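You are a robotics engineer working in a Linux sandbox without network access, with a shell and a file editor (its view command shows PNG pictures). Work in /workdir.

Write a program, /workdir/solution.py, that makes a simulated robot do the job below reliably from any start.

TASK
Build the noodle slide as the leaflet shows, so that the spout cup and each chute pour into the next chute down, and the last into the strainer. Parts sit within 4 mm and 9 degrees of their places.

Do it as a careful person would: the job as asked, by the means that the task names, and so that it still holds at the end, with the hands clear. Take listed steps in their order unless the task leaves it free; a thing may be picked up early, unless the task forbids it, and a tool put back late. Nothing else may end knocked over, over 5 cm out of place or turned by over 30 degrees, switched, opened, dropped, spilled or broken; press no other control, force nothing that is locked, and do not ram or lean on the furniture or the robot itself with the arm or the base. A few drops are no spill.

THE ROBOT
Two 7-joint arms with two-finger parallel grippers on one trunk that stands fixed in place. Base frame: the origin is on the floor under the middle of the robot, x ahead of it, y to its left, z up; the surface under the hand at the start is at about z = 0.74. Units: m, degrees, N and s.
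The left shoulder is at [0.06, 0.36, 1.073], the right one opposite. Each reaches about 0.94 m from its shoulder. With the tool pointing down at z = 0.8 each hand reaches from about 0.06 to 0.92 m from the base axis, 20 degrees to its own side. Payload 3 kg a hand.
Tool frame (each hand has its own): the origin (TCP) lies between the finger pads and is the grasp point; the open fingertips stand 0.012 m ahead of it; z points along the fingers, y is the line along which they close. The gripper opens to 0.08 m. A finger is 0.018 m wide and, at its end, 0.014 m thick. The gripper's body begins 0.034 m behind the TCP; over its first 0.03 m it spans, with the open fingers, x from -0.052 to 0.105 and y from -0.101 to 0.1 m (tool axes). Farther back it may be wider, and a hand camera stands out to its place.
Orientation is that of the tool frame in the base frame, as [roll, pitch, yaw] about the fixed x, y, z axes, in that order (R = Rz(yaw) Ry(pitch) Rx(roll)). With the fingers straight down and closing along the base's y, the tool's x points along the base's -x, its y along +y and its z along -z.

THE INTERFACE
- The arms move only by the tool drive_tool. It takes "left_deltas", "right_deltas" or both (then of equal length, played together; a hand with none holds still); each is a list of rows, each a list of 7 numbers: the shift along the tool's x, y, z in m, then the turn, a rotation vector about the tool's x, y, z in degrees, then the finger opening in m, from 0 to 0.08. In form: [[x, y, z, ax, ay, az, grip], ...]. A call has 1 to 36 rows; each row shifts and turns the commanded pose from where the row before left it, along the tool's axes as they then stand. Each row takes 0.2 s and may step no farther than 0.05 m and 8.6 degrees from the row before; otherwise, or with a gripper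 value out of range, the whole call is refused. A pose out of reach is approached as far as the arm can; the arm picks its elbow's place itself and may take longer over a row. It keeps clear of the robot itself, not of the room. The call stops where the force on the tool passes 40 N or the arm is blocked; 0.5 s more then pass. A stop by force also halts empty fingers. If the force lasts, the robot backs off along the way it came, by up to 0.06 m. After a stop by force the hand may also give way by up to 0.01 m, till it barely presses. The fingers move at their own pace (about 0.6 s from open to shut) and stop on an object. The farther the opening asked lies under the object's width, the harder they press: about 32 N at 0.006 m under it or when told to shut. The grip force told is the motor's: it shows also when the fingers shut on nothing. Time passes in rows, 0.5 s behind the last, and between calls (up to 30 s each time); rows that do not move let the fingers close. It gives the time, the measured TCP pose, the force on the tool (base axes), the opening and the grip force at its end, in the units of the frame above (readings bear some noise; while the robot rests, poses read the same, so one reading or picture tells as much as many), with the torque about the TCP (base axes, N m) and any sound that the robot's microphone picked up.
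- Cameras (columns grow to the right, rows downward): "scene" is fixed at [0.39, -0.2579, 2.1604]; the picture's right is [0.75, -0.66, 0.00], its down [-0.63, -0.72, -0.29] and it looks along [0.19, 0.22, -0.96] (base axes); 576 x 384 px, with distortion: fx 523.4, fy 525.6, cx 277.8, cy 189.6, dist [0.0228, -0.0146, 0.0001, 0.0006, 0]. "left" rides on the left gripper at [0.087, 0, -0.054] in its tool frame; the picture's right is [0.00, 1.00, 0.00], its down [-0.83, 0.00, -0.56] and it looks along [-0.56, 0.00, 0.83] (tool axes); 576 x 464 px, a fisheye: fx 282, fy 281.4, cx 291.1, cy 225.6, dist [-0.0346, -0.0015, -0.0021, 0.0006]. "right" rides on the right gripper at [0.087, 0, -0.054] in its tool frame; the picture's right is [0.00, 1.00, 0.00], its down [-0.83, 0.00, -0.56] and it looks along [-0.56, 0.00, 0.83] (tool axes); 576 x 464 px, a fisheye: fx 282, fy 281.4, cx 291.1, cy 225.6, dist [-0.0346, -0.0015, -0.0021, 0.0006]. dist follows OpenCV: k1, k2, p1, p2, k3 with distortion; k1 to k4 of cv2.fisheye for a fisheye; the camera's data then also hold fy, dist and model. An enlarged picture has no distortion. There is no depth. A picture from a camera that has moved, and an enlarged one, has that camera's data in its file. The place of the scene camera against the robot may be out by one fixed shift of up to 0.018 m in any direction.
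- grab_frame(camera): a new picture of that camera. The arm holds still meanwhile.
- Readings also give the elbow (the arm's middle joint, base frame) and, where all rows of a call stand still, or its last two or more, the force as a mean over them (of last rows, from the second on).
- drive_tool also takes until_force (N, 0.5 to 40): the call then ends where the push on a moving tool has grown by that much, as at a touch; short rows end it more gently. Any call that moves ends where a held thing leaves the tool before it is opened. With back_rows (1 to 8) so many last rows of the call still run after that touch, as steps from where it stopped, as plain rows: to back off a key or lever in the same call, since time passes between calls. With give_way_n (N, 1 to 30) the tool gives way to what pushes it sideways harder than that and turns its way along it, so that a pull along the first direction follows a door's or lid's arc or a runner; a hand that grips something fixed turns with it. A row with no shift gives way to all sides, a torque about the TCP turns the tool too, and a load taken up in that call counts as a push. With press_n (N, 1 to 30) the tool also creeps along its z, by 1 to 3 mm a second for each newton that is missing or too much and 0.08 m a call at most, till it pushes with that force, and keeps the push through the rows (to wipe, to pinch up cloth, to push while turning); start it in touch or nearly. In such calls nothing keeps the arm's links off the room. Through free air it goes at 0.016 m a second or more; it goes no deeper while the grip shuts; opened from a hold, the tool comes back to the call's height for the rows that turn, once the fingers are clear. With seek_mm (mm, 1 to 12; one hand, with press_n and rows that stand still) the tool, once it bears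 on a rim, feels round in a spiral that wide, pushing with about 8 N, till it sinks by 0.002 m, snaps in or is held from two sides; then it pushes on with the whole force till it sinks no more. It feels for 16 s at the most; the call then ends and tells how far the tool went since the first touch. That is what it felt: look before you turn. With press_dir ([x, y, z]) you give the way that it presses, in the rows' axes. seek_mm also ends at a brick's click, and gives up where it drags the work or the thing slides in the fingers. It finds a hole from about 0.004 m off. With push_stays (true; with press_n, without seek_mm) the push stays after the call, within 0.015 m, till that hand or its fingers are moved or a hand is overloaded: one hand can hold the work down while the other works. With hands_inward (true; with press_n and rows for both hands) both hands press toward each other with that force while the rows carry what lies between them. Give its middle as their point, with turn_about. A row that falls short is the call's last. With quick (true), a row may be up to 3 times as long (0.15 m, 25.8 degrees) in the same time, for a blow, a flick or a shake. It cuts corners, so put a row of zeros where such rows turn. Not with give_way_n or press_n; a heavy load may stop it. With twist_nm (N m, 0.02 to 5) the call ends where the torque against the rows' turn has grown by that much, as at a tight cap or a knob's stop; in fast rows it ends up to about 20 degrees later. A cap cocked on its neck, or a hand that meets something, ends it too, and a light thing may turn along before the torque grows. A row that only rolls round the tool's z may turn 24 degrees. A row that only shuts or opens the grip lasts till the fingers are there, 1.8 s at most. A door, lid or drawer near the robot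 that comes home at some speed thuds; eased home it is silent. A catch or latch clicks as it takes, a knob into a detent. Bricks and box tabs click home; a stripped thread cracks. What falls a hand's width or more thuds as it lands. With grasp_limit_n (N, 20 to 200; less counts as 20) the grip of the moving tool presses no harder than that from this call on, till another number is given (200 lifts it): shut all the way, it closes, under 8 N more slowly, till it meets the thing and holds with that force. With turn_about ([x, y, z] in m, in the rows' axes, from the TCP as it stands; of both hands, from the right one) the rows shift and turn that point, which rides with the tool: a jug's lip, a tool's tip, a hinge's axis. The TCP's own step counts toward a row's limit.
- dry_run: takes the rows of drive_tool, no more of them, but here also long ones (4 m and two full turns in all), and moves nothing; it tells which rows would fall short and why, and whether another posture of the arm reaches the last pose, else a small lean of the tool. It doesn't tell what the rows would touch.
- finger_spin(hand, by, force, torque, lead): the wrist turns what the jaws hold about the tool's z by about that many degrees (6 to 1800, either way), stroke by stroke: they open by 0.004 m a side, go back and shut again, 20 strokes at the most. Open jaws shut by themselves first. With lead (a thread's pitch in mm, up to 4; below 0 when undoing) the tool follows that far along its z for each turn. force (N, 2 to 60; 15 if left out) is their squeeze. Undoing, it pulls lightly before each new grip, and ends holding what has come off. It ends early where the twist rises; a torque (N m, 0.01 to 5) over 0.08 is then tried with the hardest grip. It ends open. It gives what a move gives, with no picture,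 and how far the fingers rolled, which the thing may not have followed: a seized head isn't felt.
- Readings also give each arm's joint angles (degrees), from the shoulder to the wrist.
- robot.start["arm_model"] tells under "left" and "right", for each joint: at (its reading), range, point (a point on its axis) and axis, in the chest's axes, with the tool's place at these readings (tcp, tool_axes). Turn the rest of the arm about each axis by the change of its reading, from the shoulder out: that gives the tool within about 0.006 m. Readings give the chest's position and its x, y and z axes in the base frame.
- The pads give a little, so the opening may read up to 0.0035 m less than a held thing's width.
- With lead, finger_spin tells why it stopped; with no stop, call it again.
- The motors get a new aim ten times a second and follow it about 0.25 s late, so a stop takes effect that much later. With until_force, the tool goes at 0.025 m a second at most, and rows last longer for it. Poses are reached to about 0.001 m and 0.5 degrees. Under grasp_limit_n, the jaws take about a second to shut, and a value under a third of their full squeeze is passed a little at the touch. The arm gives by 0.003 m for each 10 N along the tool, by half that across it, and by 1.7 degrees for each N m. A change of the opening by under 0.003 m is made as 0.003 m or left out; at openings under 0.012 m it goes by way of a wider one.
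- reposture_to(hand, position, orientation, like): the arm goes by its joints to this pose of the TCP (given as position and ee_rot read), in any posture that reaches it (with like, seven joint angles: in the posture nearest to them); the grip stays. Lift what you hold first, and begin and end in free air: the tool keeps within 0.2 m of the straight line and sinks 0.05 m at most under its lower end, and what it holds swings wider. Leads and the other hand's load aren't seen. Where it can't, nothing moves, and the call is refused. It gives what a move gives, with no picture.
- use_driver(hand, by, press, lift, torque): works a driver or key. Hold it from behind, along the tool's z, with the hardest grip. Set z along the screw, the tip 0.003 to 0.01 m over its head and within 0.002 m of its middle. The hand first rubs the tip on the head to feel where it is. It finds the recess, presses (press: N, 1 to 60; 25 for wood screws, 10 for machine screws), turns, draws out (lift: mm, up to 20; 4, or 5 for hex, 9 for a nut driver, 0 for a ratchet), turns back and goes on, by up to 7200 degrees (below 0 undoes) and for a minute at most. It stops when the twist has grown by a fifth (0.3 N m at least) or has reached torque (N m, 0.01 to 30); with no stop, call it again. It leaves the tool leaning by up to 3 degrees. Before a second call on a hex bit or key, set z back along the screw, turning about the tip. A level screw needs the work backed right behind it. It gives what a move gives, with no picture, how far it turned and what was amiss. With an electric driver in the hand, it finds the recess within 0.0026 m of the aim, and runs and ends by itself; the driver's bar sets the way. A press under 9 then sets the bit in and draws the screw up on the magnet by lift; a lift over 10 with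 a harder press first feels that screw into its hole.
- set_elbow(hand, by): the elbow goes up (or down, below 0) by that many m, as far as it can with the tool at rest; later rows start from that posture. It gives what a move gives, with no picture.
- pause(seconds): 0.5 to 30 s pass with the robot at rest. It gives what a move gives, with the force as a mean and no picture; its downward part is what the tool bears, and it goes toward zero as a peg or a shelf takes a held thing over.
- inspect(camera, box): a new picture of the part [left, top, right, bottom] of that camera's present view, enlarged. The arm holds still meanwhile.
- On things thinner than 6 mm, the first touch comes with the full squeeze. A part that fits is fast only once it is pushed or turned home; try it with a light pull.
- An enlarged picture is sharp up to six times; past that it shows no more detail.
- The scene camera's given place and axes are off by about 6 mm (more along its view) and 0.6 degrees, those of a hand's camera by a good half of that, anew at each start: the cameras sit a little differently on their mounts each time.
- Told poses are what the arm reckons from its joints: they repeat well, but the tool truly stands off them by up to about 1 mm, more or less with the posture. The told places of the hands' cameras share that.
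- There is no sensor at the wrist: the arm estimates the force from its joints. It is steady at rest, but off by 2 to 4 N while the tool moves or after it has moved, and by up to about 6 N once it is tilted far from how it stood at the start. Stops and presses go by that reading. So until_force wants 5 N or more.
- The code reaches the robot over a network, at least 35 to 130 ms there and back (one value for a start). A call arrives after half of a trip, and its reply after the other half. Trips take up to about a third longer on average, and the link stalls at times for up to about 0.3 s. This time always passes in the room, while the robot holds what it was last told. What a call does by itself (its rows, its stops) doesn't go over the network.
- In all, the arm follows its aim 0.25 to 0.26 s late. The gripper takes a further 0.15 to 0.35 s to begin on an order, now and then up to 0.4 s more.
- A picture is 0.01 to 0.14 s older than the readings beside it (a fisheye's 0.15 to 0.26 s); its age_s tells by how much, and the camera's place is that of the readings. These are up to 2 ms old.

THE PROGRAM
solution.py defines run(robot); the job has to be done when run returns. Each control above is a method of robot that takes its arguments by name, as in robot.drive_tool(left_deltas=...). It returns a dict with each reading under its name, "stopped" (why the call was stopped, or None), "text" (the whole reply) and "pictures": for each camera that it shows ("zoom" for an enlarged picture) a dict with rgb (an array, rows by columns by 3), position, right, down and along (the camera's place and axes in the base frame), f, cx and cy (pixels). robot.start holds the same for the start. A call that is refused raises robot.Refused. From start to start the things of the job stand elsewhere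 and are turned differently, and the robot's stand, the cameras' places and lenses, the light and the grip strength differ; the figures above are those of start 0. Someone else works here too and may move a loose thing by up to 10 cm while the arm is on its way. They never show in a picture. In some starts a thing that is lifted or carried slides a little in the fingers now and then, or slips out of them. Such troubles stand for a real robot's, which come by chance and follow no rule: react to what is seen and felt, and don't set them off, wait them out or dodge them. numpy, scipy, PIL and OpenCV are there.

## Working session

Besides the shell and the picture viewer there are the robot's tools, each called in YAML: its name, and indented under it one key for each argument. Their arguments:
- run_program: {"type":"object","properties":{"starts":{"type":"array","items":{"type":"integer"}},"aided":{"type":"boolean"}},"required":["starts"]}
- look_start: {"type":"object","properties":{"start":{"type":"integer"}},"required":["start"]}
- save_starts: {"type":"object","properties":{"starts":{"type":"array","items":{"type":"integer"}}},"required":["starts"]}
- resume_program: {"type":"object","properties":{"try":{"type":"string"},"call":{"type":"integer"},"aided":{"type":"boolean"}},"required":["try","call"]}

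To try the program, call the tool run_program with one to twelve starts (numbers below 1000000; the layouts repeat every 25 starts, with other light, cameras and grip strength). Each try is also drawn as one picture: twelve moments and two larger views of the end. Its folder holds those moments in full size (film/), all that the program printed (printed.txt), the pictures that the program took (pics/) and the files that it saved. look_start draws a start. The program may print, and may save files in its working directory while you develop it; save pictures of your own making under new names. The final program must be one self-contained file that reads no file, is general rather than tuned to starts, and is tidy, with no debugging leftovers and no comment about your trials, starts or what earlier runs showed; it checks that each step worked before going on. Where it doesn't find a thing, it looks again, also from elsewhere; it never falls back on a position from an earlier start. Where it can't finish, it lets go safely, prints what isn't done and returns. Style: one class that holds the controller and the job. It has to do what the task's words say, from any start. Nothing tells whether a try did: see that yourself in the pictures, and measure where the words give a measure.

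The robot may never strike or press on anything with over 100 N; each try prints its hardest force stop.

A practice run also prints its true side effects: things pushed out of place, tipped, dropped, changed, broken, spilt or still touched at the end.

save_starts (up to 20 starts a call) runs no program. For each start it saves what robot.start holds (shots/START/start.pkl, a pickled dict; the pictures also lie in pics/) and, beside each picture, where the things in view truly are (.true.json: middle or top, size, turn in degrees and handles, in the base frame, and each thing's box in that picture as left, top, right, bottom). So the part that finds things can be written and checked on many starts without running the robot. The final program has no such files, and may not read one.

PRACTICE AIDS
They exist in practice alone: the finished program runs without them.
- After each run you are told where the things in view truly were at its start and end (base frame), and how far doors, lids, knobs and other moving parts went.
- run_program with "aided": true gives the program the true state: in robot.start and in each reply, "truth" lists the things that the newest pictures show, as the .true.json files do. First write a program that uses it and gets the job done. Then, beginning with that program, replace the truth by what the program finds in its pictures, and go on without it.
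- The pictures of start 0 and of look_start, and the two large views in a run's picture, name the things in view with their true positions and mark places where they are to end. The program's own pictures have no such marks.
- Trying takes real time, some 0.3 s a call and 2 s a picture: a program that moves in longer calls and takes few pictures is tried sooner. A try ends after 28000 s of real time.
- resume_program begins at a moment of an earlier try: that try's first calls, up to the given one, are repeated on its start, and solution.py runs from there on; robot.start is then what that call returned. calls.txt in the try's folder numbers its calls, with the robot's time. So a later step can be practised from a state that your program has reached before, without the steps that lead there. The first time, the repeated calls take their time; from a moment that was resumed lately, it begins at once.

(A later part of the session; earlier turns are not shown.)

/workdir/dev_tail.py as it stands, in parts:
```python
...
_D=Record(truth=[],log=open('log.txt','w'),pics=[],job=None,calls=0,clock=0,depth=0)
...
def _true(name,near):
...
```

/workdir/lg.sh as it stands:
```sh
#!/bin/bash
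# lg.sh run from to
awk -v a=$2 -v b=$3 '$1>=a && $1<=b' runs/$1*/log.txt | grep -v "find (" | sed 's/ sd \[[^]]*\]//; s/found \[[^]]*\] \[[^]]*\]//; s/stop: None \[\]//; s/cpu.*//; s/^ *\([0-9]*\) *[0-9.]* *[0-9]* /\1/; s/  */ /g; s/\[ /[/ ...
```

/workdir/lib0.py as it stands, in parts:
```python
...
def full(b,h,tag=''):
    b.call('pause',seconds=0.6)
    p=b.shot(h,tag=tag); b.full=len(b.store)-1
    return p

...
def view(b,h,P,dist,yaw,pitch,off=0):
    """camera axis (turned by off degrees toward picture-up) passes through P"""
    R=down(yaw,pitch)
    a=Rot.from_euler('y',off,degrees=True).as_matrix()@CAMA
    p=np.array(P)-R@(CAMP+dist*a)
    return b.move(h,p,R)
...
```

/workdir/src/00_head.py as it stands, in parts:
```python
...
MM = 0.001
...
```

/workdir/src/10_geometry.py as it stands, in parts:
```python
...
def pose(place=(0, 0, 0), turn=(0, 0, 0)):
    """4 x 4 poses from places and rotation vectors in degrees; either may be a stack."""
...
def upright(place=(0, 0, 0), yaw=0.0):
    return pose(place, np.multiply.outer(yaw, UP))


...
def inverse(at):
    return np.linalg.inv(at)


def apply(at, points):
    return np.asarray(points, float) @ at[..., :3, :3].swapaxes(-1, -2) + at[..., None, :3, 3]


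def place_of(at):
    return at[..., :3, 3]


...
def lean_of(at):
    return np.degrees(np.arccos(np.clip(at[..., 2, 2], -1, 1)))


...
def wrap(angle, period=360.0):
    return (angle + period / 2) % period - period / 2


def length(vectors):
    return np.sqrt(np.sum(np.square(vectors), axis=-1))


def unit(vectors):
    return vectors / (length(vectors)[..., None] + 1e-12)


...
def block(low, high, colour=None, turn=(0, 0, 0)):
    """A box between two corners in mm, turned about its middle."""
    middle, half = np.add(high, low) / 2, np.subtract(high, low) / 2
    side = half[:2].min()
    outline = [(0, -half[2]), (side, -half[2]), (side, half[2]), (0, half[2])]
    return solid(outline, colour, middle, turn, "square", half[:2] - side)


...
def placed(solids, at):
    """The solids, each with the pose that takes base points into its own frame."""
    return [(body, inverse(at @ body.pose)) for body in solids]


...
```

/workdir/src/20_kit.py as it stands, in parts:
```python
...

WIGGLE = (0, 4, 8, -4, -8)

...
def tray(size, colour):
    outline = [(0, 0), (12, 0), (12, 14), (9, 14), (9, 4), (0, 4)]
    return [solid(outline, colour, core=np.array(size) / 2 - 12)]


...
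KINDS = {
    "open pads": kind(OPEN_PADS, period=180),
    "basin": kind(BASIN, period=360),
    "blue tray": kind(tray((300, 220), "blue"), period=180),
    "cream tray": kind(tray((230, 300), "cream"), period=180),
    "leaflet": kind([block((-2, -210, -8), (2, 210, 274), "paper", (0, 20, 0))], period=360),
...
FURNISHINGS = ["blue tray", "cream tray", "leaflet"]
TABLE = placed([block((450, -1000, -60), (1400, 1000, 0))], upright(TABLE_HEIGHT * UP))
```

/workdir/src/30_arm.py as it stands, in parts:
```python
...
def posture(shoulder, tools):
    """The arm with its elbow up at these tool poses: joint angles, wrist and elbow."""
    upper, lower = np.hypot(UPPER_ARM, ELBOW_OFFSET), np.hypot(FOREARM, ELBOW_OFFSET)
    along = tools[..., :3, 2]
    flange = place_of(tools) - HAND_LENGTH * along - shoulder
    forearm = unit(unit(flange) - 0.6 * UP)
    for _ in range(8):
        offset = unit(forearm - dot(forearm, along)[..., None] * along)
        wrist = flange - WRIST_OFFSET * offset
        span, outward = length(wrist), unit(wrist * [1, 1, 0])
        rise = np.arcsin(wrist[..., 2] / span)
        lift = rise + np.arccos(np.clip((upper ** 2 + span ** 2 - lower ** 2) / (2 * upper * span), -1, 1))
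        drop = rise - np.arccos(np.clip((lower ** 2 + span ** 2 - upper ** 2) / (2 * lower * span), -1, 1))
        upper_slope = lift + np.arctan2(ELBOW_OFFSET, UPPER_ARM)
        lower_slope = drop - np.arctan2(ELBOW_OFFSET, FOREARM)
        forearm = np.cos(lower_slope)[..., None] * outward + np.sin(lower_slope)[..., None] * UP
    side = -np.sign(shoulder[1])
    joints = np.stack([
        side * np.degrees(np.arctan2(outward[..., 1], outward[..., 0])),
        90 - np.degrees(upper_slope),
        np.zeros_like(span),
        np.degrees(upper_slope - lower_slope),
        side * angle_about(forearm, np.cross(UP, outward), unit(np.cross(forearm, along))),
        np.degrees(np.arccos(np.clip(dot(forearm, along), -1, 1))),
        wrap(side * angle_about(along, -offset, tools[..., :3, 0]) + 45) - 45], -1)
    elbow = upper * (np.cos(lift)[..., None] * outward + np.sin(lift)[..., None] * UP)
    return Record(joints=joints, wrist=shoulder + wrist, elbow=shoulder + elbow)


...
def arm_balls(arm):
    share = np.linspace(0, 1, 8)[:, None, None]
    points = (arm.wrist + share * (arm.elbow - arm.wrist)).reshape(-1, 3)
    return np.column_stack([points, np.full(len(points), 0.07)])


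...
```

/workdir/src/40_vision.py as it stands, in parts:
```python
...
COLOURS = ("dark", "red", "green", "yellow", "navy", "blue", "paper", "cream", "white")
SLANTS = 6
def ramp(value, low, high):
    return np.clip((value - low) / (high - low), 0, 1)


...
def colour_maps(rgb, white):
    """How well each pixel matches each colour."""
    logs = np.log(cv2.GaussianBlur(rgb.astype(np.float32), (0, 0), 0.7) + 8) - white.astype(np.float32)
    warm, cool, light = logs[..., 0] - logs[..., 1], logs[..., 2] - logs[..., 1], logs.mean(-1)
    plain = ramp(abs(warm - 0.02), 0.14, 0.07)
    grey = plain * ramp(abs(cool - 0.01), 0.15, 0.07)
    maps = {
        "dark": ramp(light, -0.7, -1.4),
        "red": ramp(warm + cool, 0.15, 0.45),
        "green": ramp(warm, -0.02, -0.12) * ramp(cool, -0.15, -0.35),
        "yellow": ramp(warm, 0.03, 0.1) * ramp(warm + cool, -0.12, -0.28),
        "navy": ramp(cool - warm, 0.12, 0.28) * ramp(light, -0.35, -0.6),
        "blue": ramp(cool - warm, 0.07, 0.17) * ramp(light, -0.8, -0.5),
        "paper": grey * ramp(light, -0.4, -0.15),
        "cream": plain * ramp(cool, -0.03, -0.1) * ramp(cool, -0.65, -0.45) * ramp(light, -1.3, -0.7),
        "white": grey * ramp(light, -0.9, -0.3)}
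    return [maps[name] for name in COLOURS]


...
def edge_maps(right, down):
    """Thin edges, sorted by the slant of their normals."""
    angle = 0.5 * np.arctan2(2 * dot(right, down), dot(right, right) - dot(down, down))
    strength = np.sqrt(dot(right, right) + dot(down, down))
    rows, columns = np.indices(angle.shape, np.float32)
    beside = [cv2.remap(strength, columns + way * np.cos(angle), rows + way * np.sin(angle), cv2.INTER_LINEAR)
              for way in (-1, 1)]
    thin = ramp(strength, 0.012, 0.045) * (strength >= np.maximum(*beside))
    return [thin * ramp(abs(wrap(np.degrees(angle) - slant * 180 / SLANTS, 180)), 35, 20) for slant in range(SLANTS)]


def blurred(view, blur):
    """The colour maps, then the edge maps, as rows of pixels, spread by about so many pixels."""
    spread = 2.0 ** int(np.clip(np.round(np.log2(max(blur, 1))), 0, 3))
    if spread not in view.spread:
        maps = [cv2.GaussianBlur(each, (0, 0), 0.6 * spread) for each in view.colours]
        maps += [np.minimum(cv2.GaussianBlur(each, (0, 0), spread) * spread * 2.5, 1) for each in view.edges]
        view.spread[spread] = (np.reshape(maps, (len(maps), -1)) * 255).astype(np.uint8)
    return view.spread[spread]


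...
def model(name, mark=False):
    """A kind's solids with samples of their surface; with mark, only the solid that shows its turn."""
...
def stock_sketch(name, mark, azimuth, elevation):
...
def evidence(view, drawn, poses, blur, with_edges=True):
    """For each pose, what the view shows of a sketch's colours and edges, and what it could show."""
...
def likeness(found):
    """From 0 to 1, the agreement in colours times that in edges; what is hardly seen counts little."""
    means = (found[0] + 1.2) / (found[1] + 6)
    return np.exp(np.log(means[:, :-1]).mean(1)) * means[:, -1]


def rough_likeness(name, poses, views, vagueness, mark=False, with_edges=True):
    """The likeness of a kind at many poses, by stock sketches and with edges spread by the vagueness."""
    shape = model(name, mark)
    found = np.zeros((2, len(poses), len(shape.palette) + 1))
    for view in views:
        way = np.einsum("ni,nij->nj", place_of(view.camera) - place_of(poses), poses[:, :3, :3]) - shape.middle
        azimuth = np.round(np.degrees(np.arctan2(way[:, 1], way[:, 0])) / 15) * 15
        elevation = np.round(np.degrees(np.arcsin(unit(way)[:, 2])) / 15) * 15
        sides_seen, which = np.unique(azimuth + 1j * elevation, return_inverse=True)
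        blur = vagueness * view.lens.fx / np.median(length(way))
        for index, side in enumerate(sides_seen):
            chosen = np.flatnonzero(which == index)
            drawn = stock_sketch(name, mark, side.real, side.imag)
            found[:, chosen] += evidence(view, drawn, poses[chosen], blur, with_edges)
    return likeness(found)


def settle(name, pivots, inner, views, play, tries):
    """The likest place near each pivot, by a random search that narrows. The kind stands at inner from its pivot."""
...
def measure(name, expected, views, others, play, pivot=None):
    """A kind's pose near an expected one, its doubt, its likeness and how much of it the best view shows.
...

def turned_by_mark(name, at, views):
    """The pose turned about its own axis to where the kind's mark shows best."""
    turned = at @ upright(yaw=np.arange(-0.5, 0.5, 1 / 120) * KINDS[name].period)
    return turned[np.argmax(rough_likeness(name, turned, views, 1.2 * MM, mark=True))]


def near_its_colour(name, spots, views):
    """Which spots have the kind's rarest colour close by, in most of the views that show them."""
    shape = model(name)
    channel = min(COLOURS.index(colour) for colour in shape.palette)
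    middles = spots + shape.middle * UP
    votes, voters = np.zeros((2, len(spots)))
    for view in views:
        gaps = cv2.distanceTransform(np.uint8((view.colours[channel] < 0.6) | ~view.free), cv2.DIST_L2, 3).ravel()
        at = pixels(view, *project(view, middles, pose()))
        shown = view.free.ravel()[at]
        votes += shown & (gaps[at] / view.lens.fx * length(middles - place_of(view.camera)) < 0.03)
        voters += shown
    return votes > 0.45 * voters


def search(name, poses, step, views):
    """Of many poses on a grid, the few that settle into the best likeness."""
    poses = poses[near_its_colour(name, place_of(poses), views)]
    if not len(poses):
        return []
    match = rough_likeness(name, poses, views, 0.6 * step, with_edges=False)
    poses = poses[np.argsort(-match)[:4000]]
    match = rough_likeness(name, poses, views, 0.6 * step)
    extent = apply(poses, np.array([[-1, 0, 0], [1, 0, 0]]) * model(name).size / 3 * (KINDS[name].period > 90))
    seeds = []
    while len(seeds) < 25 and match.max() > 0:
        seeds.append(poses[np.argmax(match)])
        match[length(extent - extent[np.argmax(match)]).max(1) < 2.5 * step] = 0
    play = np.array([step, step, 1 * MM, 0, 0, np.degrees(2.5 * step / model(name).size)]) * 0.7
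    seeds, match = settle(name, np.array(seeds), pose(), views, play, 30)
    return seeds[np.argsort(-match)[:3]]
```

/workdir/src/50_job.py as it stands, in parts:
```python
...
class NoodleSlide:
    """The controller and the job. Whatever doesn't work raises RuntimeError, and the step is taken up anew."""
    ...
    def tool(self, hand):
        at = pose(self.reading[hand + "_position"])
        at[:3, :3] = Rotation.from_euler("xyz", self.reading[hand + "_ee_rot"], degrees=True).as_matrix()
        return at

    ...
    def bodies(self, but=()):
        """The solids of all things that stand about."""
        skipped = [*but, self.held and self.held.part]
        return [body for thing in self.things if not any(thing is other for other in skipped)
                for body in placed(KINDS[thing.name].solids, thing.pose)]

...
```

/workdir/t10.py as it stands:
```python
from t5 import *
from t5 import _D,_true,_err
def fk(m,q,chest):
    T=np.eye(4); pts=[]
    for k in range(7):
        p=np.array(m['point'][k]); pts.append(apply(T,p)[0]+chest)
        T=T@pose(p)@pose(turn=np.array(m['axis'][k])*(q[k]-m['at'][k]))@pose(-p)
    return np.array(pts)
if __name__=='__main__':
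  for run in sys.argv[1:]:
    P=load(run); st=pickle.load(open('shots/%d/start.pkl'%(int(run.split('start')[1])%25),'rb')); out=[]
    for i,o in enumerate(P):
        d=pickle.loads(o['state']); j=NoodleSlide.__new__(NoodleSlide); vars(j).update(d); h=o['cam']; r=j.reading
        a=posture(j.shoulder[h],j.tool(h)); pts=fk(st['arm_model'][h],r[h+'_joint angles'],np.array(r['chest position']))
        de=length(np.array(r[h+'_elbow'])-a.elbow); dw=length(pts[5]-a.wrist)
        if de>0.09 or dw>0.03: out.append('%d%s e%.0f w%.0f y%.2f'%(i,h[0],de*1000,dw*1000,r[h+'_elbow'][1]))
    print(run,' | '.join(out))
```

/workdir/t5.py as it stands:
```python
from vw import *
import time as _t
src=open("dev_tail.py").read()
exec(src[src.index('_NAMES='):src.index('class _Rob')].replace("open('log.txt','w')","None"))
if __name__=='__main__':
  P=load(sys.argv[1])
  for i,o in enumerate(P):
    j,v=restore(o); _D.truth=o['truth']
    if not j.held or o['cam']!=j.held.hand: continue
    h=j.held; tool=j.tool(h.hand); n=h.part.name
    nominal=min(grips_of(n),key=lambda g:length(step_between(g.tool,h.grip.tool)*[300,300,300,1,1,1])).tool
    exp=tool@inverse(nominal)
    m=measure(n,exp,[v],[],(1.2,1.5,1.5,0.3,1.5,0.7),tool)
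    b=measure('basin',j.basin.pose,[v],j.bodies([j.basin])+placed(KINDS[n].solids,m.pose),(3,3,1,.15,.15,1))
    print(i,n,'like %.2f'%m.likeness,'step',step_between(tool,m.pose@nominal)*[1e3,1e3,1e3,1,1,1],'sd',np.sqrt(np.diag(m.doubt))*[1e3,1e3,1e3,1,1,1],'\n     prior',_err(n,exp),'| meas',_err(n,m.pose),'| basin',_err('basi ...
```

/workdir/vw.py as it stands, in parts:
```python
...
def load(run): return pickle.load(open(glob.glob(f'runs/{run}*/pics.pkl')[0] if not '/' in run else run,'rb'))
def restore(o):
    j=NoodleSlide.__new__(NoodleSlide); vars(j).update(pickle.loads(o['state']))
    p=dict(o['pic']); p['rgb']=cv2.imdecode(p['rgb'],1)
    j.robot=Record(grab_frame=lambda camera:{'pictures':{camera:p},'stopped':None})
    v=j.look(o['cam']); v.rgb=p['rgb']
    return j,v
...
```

```bash
cd /workdir; python3 - <<'E'
from t10 import *
P=load('020_start11'); st=pickle.load(open('shots/11/start.pkl','rb'))
for i in (9,10,11,12,13,14,31,52,53,54):
    o=P[i]; j=NoodleSlide.__new__(NoodleSlide); vars(j).update(pickle.loads(o['state'])); h=o['cam']; r=j.reading
    a=posture(j.shoulder[h],j.tool(h)); pts=fk(st['arm_model'][h],r[h+'_joint angles'],np.array(r['chest position']))
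    print(i,h,place_of(j.tool(h)),'real',np.round(r[h+'_joint angles']),'model',np.round(a.joints),'wrist',pts[5],a.wrist)
E
./lg.sh 020_start11 26 80 | grep -v "press_n\|PIC\|deliver\|check_seated $"
```

```text
9 right [ 0.57 -0.08  0.82] real [ 11.  30.  18. 120. -17.  32. -49.] model [ 29.  28.   0. 121.  -1.  31. -60.] wrist [ 0.5  -0.14  1.03] [ 0.49 -0.12  1.03]
10 right [ 0.92 -0.46  0.83] real [  -6.   68.    1.   55.  -47.   30. -112.] model [  -6.   68.    0.   55.  -45.   29. -112.] wrist [ 0.75 -0.43  0.97] [ 0.75 -0.43  0.97]
11 right [0.68 0.03 0.84] real [ 37.  45.   0.  90. -58.  45. -69.] model [ 38.  45.   0.  90. -58.  45. -69.] wrist [0.54 0.01 1.02] [0.54 0.01 1.02]
12 right [0.68 0.03 0.84] real [ 32.  42.  -4.  97. -82.  11. -81.] model [ 29.  44.   0.  90. -63.  14. -58.] wrist [ 0.57 -0.08  1.01] [ 0.59 -0.06  1.03]
13 right [0.68 0.03 0.84] real [  12.   50.   26.   84.  -30.   48. -126.] model [  33.   46.    0.   85.   -4.   44. -139.] wrist [ 0.6  -0.04  1.04] [ 0.59 -0.02  1.04]
14 right [0.63 0.03 0.98] real [31. 35.  3. 80.  4. 73. 32.] model [33. 35.  0. 80.  6. 73. 31.] wrist [ 0.59 -0.02  1.2 ] [ 0.59 -0.02  1.2 ]
31 left [0.7  0.22 0.83] real [ -21.   45.   37.  100.  -35.   48. -150.] model [  12.   37.    0.  101.    0.   42. -171.] wrist [0.63 0.27 1.04] [0.62 0.24 1.04]
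52 right [ 0.93 -0.31  0.85] real [  16.   67.  -19.   62.   -4.   16. -146.] model [   3.   66.    0.   59.  -38.   20. -129.] wrist [ 0.73 -0.3   0.96] [ 0.74 -0.32  0.97]
53 right [0.67 0.15 0.85] real [  78.   65.  -46.   80.    6.   30. -113.] model [ 44.  53.   0.  77. -56.  41. -82.] wrist [0.49 0.11 0.99] [0.53 0.09 1.02]
54 right [0.67 0.15 0.85] real [  76.   65.  -45.   80.    4.   30. -111.] model [ 44.  53.   0.  76. -55.  42. -82.] wrist [0.5  0.11 0.99] [0.53 0.09 1.02]
26 m basin like 0.53 share 0.94 step [0.5 -0.1 0. 0.1 0.1 -0.4] err [-0.6 -0.4 0.] yaw -0.4 lean 0.1/0
26 plan pump right final=True effort 5.5 tilt -40 open 62/44 along 0 
28 m pump like 0.32 share 1.00 step [0.7 0.5 -0. 0. 0. 0.] err [-0.1 0.4 0.6] yaw 43.3 lean 0.0/0
29 drive right 4 {'uf': 7} [922.6 -461.9 784.4] F [1.7 -0.6 1.8] w 0.0623 
31 fetch w 44.1 err [-0.1 0.6 1.] yaw 43.3 lean 0.2/0 
31 plan pump right final=True effort 2.6 tilt -40 open 62/44 along -0 
33 m pump like 0.45 share 0.81 step [-0.5 0.2 -0.1 0.3 0.6 0.] err [-0.5 0.6 0.7] yaw 43.7 lean 0.7/0
33 m pump like 0.41 share 0.83 step [-0.6 0.2 -1.5 -0.3 -0.4 0.] err [-1. 0.9 -0.6] yaw 43.8 lean 0.6/0
33 m basin like 0.37 share 0.77 step [-0.5 -0.1 0. -0.1 0. 0.1] err [-0.6 0.1 0.] yaw -0.3 lean 0.1/0
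35 drive right 1 {'uf': 6} [679.3 30.4 809.5] F [-0.1 -1. 0.8] w 0.0441 stop: force [] 
44 lower twist 40 gap 0.7 err [-0.5 0.2 0.1] yaw 3.7 lean 0.1/0 
46 m basin like 0.34 share 0.61 step [0.5 -0.6 0.1 -0. -0.1 0.] err [-1.2 -0.4 0.1] yaw -0.3 lean 0.1/0
46 m pump like 0.53 share 1.00 step [3.2 -2.7 -0.9 -3.3 -4.2 -0.2] err [0.4 -0.4 -0.9] yaw 43.6 lean 5.4/0
46 check_seated RAISES ("the pump doesn't sit right")
46 plan pump right final=True effort 0.0 tilt 0 open 62/44 along 0 
48 m pump like 0.09 share 1.00 step [-1.2 1.7 0.2 0. 0. -0.] err [-1.6 0.1 -0.9] yaw 43.6 lean 5.3/0
48 fetch RAISES ("the pump wasn't where it had been")
52 look_for pump 
52 plan pump left final=True effort 0.0 tilt 0 open 62/44 along 0 
55 m pump like 0.36 share 1.00 step [-0.1 -1.1 0.2 -0. -0. -0.] err [0.2 -1.9 -2.2] yaw 3.2 lean 0.0/0
56 drive left 4 {'uf': 7} [679.7 27.7 789.3] F [-1.7 0.2 1.5] w 0.0619 
58 fetch w 43.3 err [0.4 -1.2 -1.5] yaw 3.2 lean 0.1/0 
58 plan pump left final=True effort 0.0 tilt 0 open 62/44 along -0 
60 m pump like 0.25 share 0.68 step [-0. 0.3 0.5 0.5 0.1 0.] err [-1.6 -0.7 -0.9] yaw 3.1 lean 0.8/0
60 m pump like 0.33 share 0.67 step [-0.6 1.4 1.9 2. 0.8 -0.] err [-1.1 -0.5 0.4] yaw 3.1 lean 2.4/0
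60 m basin like 0.40 share 0.69 step [0.5 0.8 0.2 -0. -0.1 0.] err [0.6 -0.9 0.2] yaw -0.3 lean 0.1/0
62 drive left 1 {'uf': 6} [679. 29.1 790.2] F [-1.3 1.4 -0.1] w 0.0433 stop: force [] 
62 lower twist 0 gap 0.1 err [-0.4 -0.8 1.] yaw 2.7 lean 0.1/2 
64 m basin like 0.44 share 0.68 step [-0.4 0.2 0.1 0. -0. -0.] err [0.8 -0.6 0.1] yaw -0.3 lean 0.0/0
64 m pump like 0.44 share 1.00 step [-0.1 -0.4 0.2 -0.5 -0.2 -0.] err [0.7 -0.4 0.2] yaw 2.7 lean 0.5/0
64 take_step ==== pump err [0.8 -0.5 0.] yaw 2.7 lean 0.0/0 
64 plan strainer right final=True effort 0.0 tilt 0 open 80/62 along 0 
67 m strainer like 0.50 share 0.90 step [-1.2 1.2 0.2 -0. 0. -0.] err [-1.3 0.8 -1.6] yaw 0.0 lean 0.0/0
68 drive right 4 {'uf': 7} [760.5 -312.6 782.2] F [1.9 -1. 1.3] w 0.0802 
70 fetch w 60.0 err [-1.2 0.7 -1.8] yaw 0.0 lean 0.2/0 
70 plan strainer right final=True effort 0.0 tilt -0 open 80/62 along 1 
72 m strainer like 0.42 share 0.78 step [-0.6 -0. 0.6 -0. 0.5 -0.] err [-2.1 0.7 -0.4] yaw 0.0 lean 0.5/1
72 m strainer like 0.45 share 0.77 step [0.1 -0.6 1.5 -0.1 0.5 0.] err [-1.3 0.2 0.4] yaw 0.0 lean 0.5/1
72 m basin like 0.40 share 0.67 step [-0.6 -0.4 0. 0. 0.1 0.] err [0.3 -0. 0.] yaw -0.3 lean 0.1/0
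74 drive right 1 {'uf': 6} [612. -22. 785.9] F [2. 0.3 0.3] w 0.06 stop: force [] 
74 lower twist 0 gap 0.6 err [-1.6 1.1 -0.9] yaw 0.0 lean 0.1/1 
76 m basin like 0.36 share 0.62 step [0.1 -0.2 0. -0. 0.1 0.] err [0.1 -0.1 0.] yaw -0.2 lean 0.1/0
76 m strainer like 0.57 share 1.00 step [1.3 0.4 0.3 0.1 -2.3 0.2] err [-1.4 0.3 1.3] yaw 0.0 lean 2.3/3
76 take_step ==== strainer err [-1.9 -0. 1.] yaw 0.0 lean 0.0/3 
76 plan dish right final=True effort 0.0 tilt 0 open 61/43 along 0 
78 m dish like 0.59 share 1.00 step [-0.4 0.4 0. 0. 0. -0.] err [0.2 -0.1 -0.3] yaw 0.0 lean 0.1/0
79 drive right 4 {'uf': 7} [652.2 -356.3 769.9] F [1.1 0. 1.] w 0.0612 
```

```bash
cd /workdir; ./lg.sh 020_start12 55 75 | grep -v "press_n\|PIC\|deliver\|check_seated $" | grep -B7 -A9 "sit right" | head -20; ./lg.sh 020_start12 185 212 | grep -v "press_n\|PIC\|deliver\|check_seated $" | grep -B6 -A7 "didn't sink"; grep -h "END" runs/020_start{2,3,9,12,14}/log.txt | grep -v "tilt 0" | sed 's/  */ /g'; grep -h "lower twist" runs/020_start{2,3,8,9,11,12,14}/log.txt | awk '{printf "%s/%s ",$6,$8}'
```

```text
56 m basin like 0.46 share 0.68 step [-0.2 0.3 0.2 0.1 0. -0.] err [-0.1 -0.7 0.2] yaw 0.0 lean 0.1/0
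56 m strainer like 0.45 share 0.92 step [3.3 -1.9 -1.3 -1.5 -3.5 -0.5] err [-0.5 -1.6 -1.3] yaw 0.0 lean 3.8/0
56 check_seated RAISES ("the strainer doesn't sit right")
56 plan strainer right final=True effort 0.0 tilt 0 open 80/62 along 0 
58 m strainer like 0.47 share 0.92 step [-0.2 -0.9 -0. -0. 0. 0.] err [-1.3 -1.3 -1.3] yaw 0.0 lean 3.8/0
59 drive right 4 {'uf': 7} [565.8 111.4 785.1] F [-0.8 0.4 -1.6] w 0.0799 
61 fetch w 60.2 err [-0.8 -1.1 -0.5] yaw 0.0 lean 0.3/2 
61 plan strainer right final=True effort 0.0 tilt -0 open 80/62 along -0 
63 m strainer like 0.38 share 0.79 step [-1.2 -0.3 1.3 0.3 0.2 -0.] err [-0.4 -0.1 0.6] yaw 0.0 lean 0.7/2
63 m strainer like 0.43 share 0.77 step [-0.6 1.1 2.5 1.9 -1.1 -0.] err [0.4 -0.3 1.8] yaw 0.0 lean 2.2/2
63 m basin like 0.36 share 0.66 step [0.7 -0.9 0.1 0. 0.1 0.2] err [-0. -0.4 0.1] yaw -0.8 lean 0.1/0
65 drive right 1 {'uf': 6} [567.5 112.7 785.2] F [0.2 0.8 -1.1] w 0.0602 stop: force [] 
188 fetch w 53.2 err [0.1 0.5 -1.1] yaw -1.7 lean 0.4/0 
188 plan spout cup left final=True effort 0.0 tilt -10 open 72/54 along 0 
190 m spout cup like 0.49 share 0.81 step [-0.6 0.7 0.5 0.4 0.4 -0.4] err [0.8 -0.1 -0.5] yaw -2.6 lean 0.4/0
190 m spout cup like 0.50 share 0.82 step [-0.7 2.2 0.2 1.3 0.4 -1.3] err [1.8 -0. -0.8] yaw -3.5 lean 1.4/0
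190 m basin like 0.14 share 0.26 step [-0.2 -2.1 0. 0. -0. 1.5] err [-2.6 0.4 0.] yaw 0.7 lean 0.0/0
192 drive left 1 {'uf': 6} [696.5 152.4 993.5] F [0. -0.8 0.9] w 0.0532 stop: force [] 
197 lower RAISES ("the spout cup didn't sink into its place")
197 plan spout cup left final=True effort 0.0 tilt -11 open 72/54 along 0 
199 m spout cup like 0.51 share 0.80 step [0.1 -0.5 0.1 -0.3 -0. 0.3] err [0.7 0.9 -0.1] yaw -2.4 lean 0.4/0
199 m spout cup like 0.51 share 0.80 step [0.2 -1. 0.5 -0.5 0. 0.4] err [0.3 0.8 0.3] yaw -2.3 lean 0.5/0
199 m basin like 0.13 share 0.32 step [-1.7 0.4 -0. 0. 0. -2.2] err [-2.1 2.1 -0.] yaw -1.5 lean 0.0/0
201 drive left 1 {'uf': 6} [700.2 152.1 978.4] F [-1.2 -0.1 2.2] w 0.0532 
201 lower twist 0 gap -0.3 err [0.4 0.1 0.] yaw -2.5 lean 0.0/0 
203 m basin like 0.17 share 0.24 step [3.2 1.1 0. 0. 0. 1.2] err [-1.3 -1.2 0.] yaw -0.3 lean 0.0/0
 222 411.3 969 END lid [ 9.3 -4.7 50.8] yaw 0 tilt 1
 203 399.0 924 END lid [ 5.5 3.3 49.8] yaw 0 tilt 1
 194 381.2 894 END dish [ 0.4 0. -1. ] yaw 0 tilt 4
60/0.8 0/-0.9 0/-1.5 0/-1.0 0/0.9 0/-0.8 0/4.0 0/-0.3 0/-0.0 0/-0.4 0/2.6 0/0.2 15/-0.0 0/0.1 0/-0.5 0/-0.9 0/-0.0 0/-0.2 0/-0.0 0/1.4 0/-0.9 0/-0.1 0/-0.2 0/-1.3 0/-0.2 30/0.6 0/0.2 0/-0.5 0/-0.4 0/0.5 0/-0.4 0/-0.3 0/-0.5 0/-0.4 0/-0.5 0/0.0 0/0.1 0/0.6 80/1.5 0/0.4 0/1.0 0/0.5 0/1.2 0/0.0 0/1.4 0/0.2 0/0.8 0/-0.1 0/4.7 0/0.6 0/0.2 40/0.7 0/0.1 0/0.6 0/-0.1 0/-0.0 0/-0.1 0/-0.3 0/1.7 0/-1.1 0/-0.3 0/-0.5 0/-0.7 0/4.1 0/0.7 0/0.3 30/0.1 0/-0.5 0/-0.2 0/-0.1 0/-0.4 0/0.9 0/-0.5 0/1.2 0/0.1 0/1.0 0/0.0 0/3.6 0/0.7 0/-0.3 0/-0.0 15/0.1 0/0.9 0/-0.4 0/-0.3 0/0.4 0/0.1 0/0.8 0/-0.4 0/0.4 0/0.2 0/0.8 0/1.5 0/0.8 
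```

```bash
cd /workdir; cp -r src src_old2; python3 - <<'E'
def sub(f,a,b):
    s=open(f).read(); assert s.count(a)==1,(f,a,s.count(a)); open(f,'w').write(s.replace(a,b))
V='src/40_vision.py'
sub(V,'''    return [maps[name] for name in COLOURS]''','''    return np.uint8([maps[name] * 255 for name in COLOURS])''')
sub(V,'''    return [thin * ramp(abs(wrap(np.degrees(angle) - slant * 180 / SLANTS, 180)), 35, 20) for slant in range(SLANTS)]''',
'''    misses = [abs(wrap(np.degrees(angle) - slant * 180 / SLANTS, 180)) for slant in range(SLANTS)]
    return np.uint8([thin * ramp(miss, 35, 20) * 255 for miss in misses])''')
sub(V,'''        maps += [np.minimum(cv2.GaussianBlur(each, (0, 0), spread) * spread * 2.5, 1) for each in view.edges]
        view.spread[spread] = (np.reshape(maps, (len(maps), -1)) * 255).astype(np.uint8)''',
'''        maps += [cv2.convertScaleAbs(cv2.GaussianBlur(each * np.float32(2.5 * spread), (0, 0), spread))
                 for each in view.edges]
        view.spread[spread] = np.reshape(maps, (len(maps), -1))''')
sub(V,'view.colours[channel] < 0.6','view.colours[channel] < 150')
sub(V,'''        for index, side in enumerate(sides_seen):
            chosen = np.flatnonzero(which == index)
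            drawn = stock_sketch(name, mark, side.real, side.imag)
            found[:, chosen] += evidence(view, drawn, poses[chosen], blur, with_edges)
''','''        for index, side in enumerate(sides_seen):
            chosen = np.flatnonzero(which == index)
            drawn = stock_sketch(name, mark, side.real, side.imag)
            found[:, chosen] += evidence(view, drawn, poses[chosen], blur, with_edges)
''')
sub(V,'''def turned_by_mark(''','''def best_fit(name, expected, view, others, plays, pivot=None):
    """Measures with more and more play; a looser fit counts only if it is clearly the better one."""
    fits = [measure(name, expected, [view], others, play, pivot) for play in plays]
    return fits[np.argmax([fit.likeness / 1.2 ** index for index, fit in enumerate(fits)])]


def turned_by_mark(''')
s=open(V).read()
a=s.index('def search(')
s=s[:a]+'''def search(name, spots, turns, step, views):
    """Of a kind's turned poses on a grid of spots, the few that settle into the best likeness."""
    spots = spots[near_its_colour(name, spots, views)]
    if not len(spots):
        return []
    poses = (pose(spots)[:, None] @ turns).reshape(-1, 4, 4)
    match = rough_likeness(name, poses, views, 0.6 * step, with_edges=False)
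    poses = poses[np.argsort(-match)[:4000]]
    match = rough_likeness(name, poses, views, 0.6 * step)
    extent = apply(poses, np.array([[-1, 0, 0], [1, 0, 0]]) * model(name).size / 3 * (KINDS[name].period > 90))
    seeds = []
    while len(seeds) < 25 and match.max() > 0:
        seeds.append(poses[np.argmax(match)])
        match[length(extent - extent[np.argmax(match)]).max(1) < 2.5 * step] = 0
    play = np.array([step, step, 1 * MM, 0, 0, np.degrees(2.5 * step / model(name).size)]) * 0.7
    seeds, match = settle(name, np.array(seeds), pose(), views, play, 30)
    return seeds[np.argsort(-match)[:3]]
'''
open(V,'w').write(s)
A='src/30_arm.py'
sub(A,'''    return Record(joints=joints, wrist=shoulder + wrist, elbow=shoulder + elbow)''',
'''    return Record(joints=joints, wrist=shoulder + wrist, elbow=shoulder + elbow, hinge=unit(np.cross(forearm, along)))''')
sub(A,'''    share = np.linspace(0, 1, 8)[:, None, None]
    points = (arm.wrist + share * (arm.elbow - arm.wrist)).reshape(-1, 3)
    return np.column_stack([points, np.full(len(points), 0.07)])''',
'''    """Balls over the forearm, which is wide along the wrist's hinge."""
    middles = arm.wrist + np.linspace(0, 1, 8)[:, None, None] * (arm.elbow - arm.wrist)
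    points = np.vstack([middles, middles[:3] + 0.065 * arm.hinge, middles[:3] - 0.065 * arm.hinge]).reshape(-1, 3)
    return np.column_stack([points, np.full(len(points), 0.07)])''')
K='src/20_kit.py'
sub(K,'WIGGLE = (0, 4, 8, -4, -8)','WIGGLE = (0, 4, -4, 0)')
sub(K,'''TABLE = placed(''','''# The table stands in a corner: a wall runs along its left side, beyond the cream tray.
WALL = [block((-300, 0, 0), (1400, 100, 2000))]
WALL_BEYOND_TRAY, NEAREST_WALL = 0.31, 0.53
TABLE = placed(''')
E
cat > t11.py <<'E'
from t5 import *
from t5 import _D,_true,_err
import collections
S=collections.defaultdict(list)
def e3(n,at):
    b=_true(n,at); mid=apply(at,model(n).middle*[0,0,1])[0]; e=mid-place_of(b[1]); e[2]=at[2,3]-b[1][2,3]; return e*1000,b[2].get('tilt',0)
for run in sys.argv[1:]:
    P=load(run); prev=None
    for i,o in enumerate(P[8:]):
        j,v=restore(o); _D.truth=o['truth']
        if j.held and o['cam']==j.held.hand:
            h=j.held; tool=j.tool(h.hand); n=h.part.name; exp=tool@inverse(h.grip.tool); prev=n
            if not _true(n,exp): continue
            ms=[measure(n,exp,[v],[],p,tool) for p in ((1.2,.7,1.2,.3,1.5,.7),(2,.7,2,.7,3,1),(5,.7,5,.7,8,1))]
            R=tool[:3,:3]
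            S['held '+n.split()[-1]].append([*e3(n,exp)[0]@R,*e3(n,ms[0].pose)[0]@R,*e3(n,ms[1].pose)[0]@R,*e3(n,ms[2].pose)[0]@R,ms[0].likeness,ms[1].likeness/ms[0].likeness,ms[2].likeness/ms[0].likeness])
            if ms[2].likeness/ms[0].likeness>1.2: print(run,i+8,n,np.array(S['held '+n.split()[-1]][-1]),[round(lean_of(m.pose),1) for m in ms],e3(n,exp)[1])
        elif prev:
            t=[t for t in j.things if t.name==prev and t.seat is not None]; n=prev; prev=None
            if not t: continue
            t=min(t,key=lambda t:length(place_of(t.pose)-place_of(v.tool)))
            if not _true(n,t.pose): continue
            piv=upright(apply(t.pose,model(n).middle)[0])
            ms=[measure(n,t.pose,[v],j.bodies([t]),p,piv) for p in ((1.5,1.5,1,1,1,2),(3,3,3,6,6,4))]
            S['seat '+n.split()[-1]].append([*e3(n,t.pose)[0],*e3(n,ms[0].pose)[0],*e3(n,ms[1].pose)[0],lean_of(ms[0].pose),lean_of(ms[1].pose),e3(n,t.pose)[1],ms[0].likeness,ms[1].likeness/ms[0].likeness])
            if ms[1].likeness/ms[0].likeness>1.2: print(run,i+8,'seat',n,np.array(S['seat '+n.split()[-1]][-1]))
np.set_printoptions(precision=1,linewidth=250)
for k in sorted(S):
    a=np.array(S[k]); print(k,len(a),'\n  mean',a.mean(0),'\n  sd  ',a.std(0),'min like %.2f'%a[:,-3 if 'held' in k else -2].min())
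E
python3 t11.py 020_start2 020_start3 020_start8 020_start9 020_start11 020_start12 020_start14
```

```text
020_start2 32 chute [ 1.    1.17 -1.14  0.09  1.56 -0.77  0.    0.03 -3.1   0.1   0.14 -3.03  0.16  1.83  1.77] [np.float64(2.7), np.float64(4.2), np.float64(4.0)] 5
020_start3 14 strainer [-1.47 -0.11  1.93 -2.15  0.77  1.35 -1.46 -0.61  1.03 -0.39 -0.36  0.15  0.37  1.17  1.34] [np.float64(1.0), np.float64(0.6), np.float64(0.3)] 0
020_start3 51 lid [-1.44 -0.69 -0.13 -0.99 -0.76 -0.28 -0.68 -0.78 -0.58 -0.03 -0.78 -1.19  0.4   1.12  1.26] [np.float64(0.3), np.float64(0.3), np.float64(0.4)] 1
020_start3 52 lid [-0.52  0.14 -0.08 -0.05  0.2  -0.25  0.27  0.19 -0.55  1.05  0.2  -0.47  0.35  1.08  1.21] [np.float64(0.4), np.float64(0.5), np.float64(3.0)] 1
020_start8 14 strainer [-1.95 -0.2   1.09 -1.53 -0.59  1.1  -1.7  -0.72  0.18 -0.19 -0.37 -0.77  0.43  1.05  1.39] [np.float64(0.8), np.float64(0.8), np.float64(0.5)] 0
020_start9 14 strainer [-1.64 -0.13  2.55 -2.4  -1.26  1.34 -2.03  0.14  1.13 -0.8  -0.24 -0.08  0.42  1.06  1.31] [np.float64(0.9), np.float64(0.4), np.float64(0.1)] 0
020_start11 17 pump [-1.74 -0.2   1.44 -1.54 -0.16  1.09 -1.54 -0.19  0.26 -0.86 -0.13 -0.54  0.24  1.3   1.57] [np.float64(1.0), np.float64(3.0), np.float64(2.2)] 0
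020_start11 44 chute [-1.3   0.01  1.33 -1.36 -0.35  1.07 -0.8  -0.06  0.5  -0.56 -0.07  0.24  0.25  1.08  1.26] [np.float64(0.3), np.float64(0.2), np.float64(0.2)] 0
020_start11 48 seat tallest pillar [-0.9  -2.97  0.   -1.48 -0.21 -0.16 -0.16 -0.14  0.31  1.17  0.1   0.    0.44  1.31]
020_start12 41 chute [-0.36  0.84  0.93 -0.16  1.13  1.08 -0.01  0.42  0.92  0.53  0.77  0.16  0.25  1.08  1.25] [np.float64(0.3), np.float64(0.3), np.float64(0.2)] 0
020_start14 44 spout cup [-2.53  0.21  3.55 -3.89  0.18  1.57 -3.24 -0.24  1.95 -1.04 -0.19 -0.23  0.25  0.8   1.28] [np.float64(0.2), np.float64(1.2), np.float64(0.4)] 0
held chute 22 
  mean [ 0.1  0.  -0.2  0.1  0.1 -0.2  0.2 -0.  -0.4  0.3 -0.  -0.5  0.3  1.1  1.1] 
  sd   [0.9 0.5 0.8 0.7 0.5 0.6 0.6 0.4 0.8 0.6 0.4 0.8 0.  0.2 0.2] min like 0.16
held cup 10 
  mean [-0.8  0.1  1.1 -1.1 -0.   0.4 -1.1 -0.2  0.3 -1.1 -0.2 -0.6  0.3  1.   1. ] 
  sd   [1.3 0.4 1.  1.2 0.4 0.7 1.  0.3 0.8 0.9 0.3 1.1 0.1 0.1 0.1] min like 0.19
held dish 14 
  mean [-0.2  0.1  0.3 -0.5  0.1 -0.3 -0.4  0.1 -0.4 -0.4  0.1 -0.7  0.5  1.   1. ] 
  sd   [0.9 0.3 0.5 0.6 0.4 0.5 0.6 0.4 0.5 1.2 0.3 0.6 0.1 0.  0.1] min like 0.43
held lid 19 
  mean [-0.2 -0.1 -0.3  0.  -0.2 -0.4  0.2 -0.2 -0.5  0.4 -0.3 -0.6  0.5  1.   1. ] 
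  sd   [0.7 0.3 0.7 0.7 0.3 0.6 0.6 0.3 0.5 0.6 0.4 0.6 0.1 0.1 0.1] min like 0.34
held pillar 30 
  mean [ 0.5 -0.1 -0.9  0.4 -0.3 -1.  -0.3 -0.3 -1.5 -0.6 -0.3 -2.1  0.4  1.   1. ] 
  sd   [0.6 0.4 1.2 0.6 0.3 1.1 1.9 0.5 1.3 2.  0.4 2.4 0.1 0.1 0.1] min like 0.24
held pump 8 
  mean [-0.7  0.1 -0.1 -0.6  0.  -0.2 -0.5  0.  -0.7 -0.7  0.  -0.6  0.3  1.1  1. ] 
  sd   [0.6 0.4 0.7 0.5 0.3 0.6 0.5 0.3 0.5 0.4 0.3 0.8 0.1 0.1 0.3] min like 0.11
held strainer 8 
  mean [-1.2 -0.   1.6 -1.6 -0.   0.8 -1.2 -0.2  0.5 -0.2 -0.3 -0.5  0.4  1.1  1.2] 
  sd   [0.8 0.5 0.7 0.7 0.9 0.6 0.6 0.5 0.4 0.6 0.3 0.7 0.  0.1 0.1] min like 0.37
seat chute 22 
  mean [-0.5  0.4  0.  -0.2  0.3 -0.1 -0.4  0.3 -0.1  0.3  1.2  0.   0.3  1. ] 
  sd   [0.4 0.7 0.  0.4 0.4 0.1 0.7 0.5 0.3 0.1 2.2 0.  0.1 0.1] min like 0.04
seat cup 7 
  mean [ 0.2  1.1 -0.   0.1  0.1 -0.   0.1  0.1  0.1  0.3  0.4  0.   0.5  1. ] 
  sd   [1.4 0.8 0.  0.6 0.6 0.5 0.6 0.6 0.7 0.3 0.3 0.  0.1 0. ] min like 0.26
seat dish 14 
  mean [-0.2 -0.1  0.1 -0.2 -0.1  0.1 -0.3 -0.1  0.4  0.5  0.9  0.3  0.6  1. ] 
  sd   [0.7 0.5 0.3 0.5 0.4 0.3 0.4 0.4 0.5 0.8 1.1 1.  0.  0.1] min like 0.59
seat lid 4 
  mean [ 0.7  0.3  0.2 -0.1  0.1  0.4 -0.   0.1  0.6  0.2  0.3  0.   0.7  1. ] 
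  sd   [0.9 0.4 0.  0.4 0.5 0.1 0.4 0.5 0.3 0.1 0.2 0.  0.  0. ] min like 0.66
seat pillar 29 
  mean [-0.5  0.3  0.  -0.4  0.1  0.  -0.3  0.3  0.2  0.5  0.7  0.   0.5  1. ] 
  sd   [0.5 1.  0.  0.6 0.5 0.1 0.6 0.5 0.3 0.3 0.6 0.  0.1 0.1] min like 0.44
seat pump 8 
  mean [ 0.4 -0.2  0.   0.2 -0.2 -0.   0.3 -0.3  0.1  0.2  0.9  0.   0.4  1. ] 
  sd   [0.5 0.3 0.  0.5 0.3 0.1 0.4 0.2 0.4 0.1 1.9 0.  0.1 0. ] min like 0.26
seat strainer 8 
  mean [-0.1 -0.   0.1 -0.2  0.1  0.1 -0.1 -0.   0.4  0.4  0.4  0.4  0.6  1. ] 
  sd   [0.7 0.8 0.3 0.5 0.5 0.4 0.5 0.5 0.5 0.6 0.7 1.  0.  0. ] min like 0.57
```

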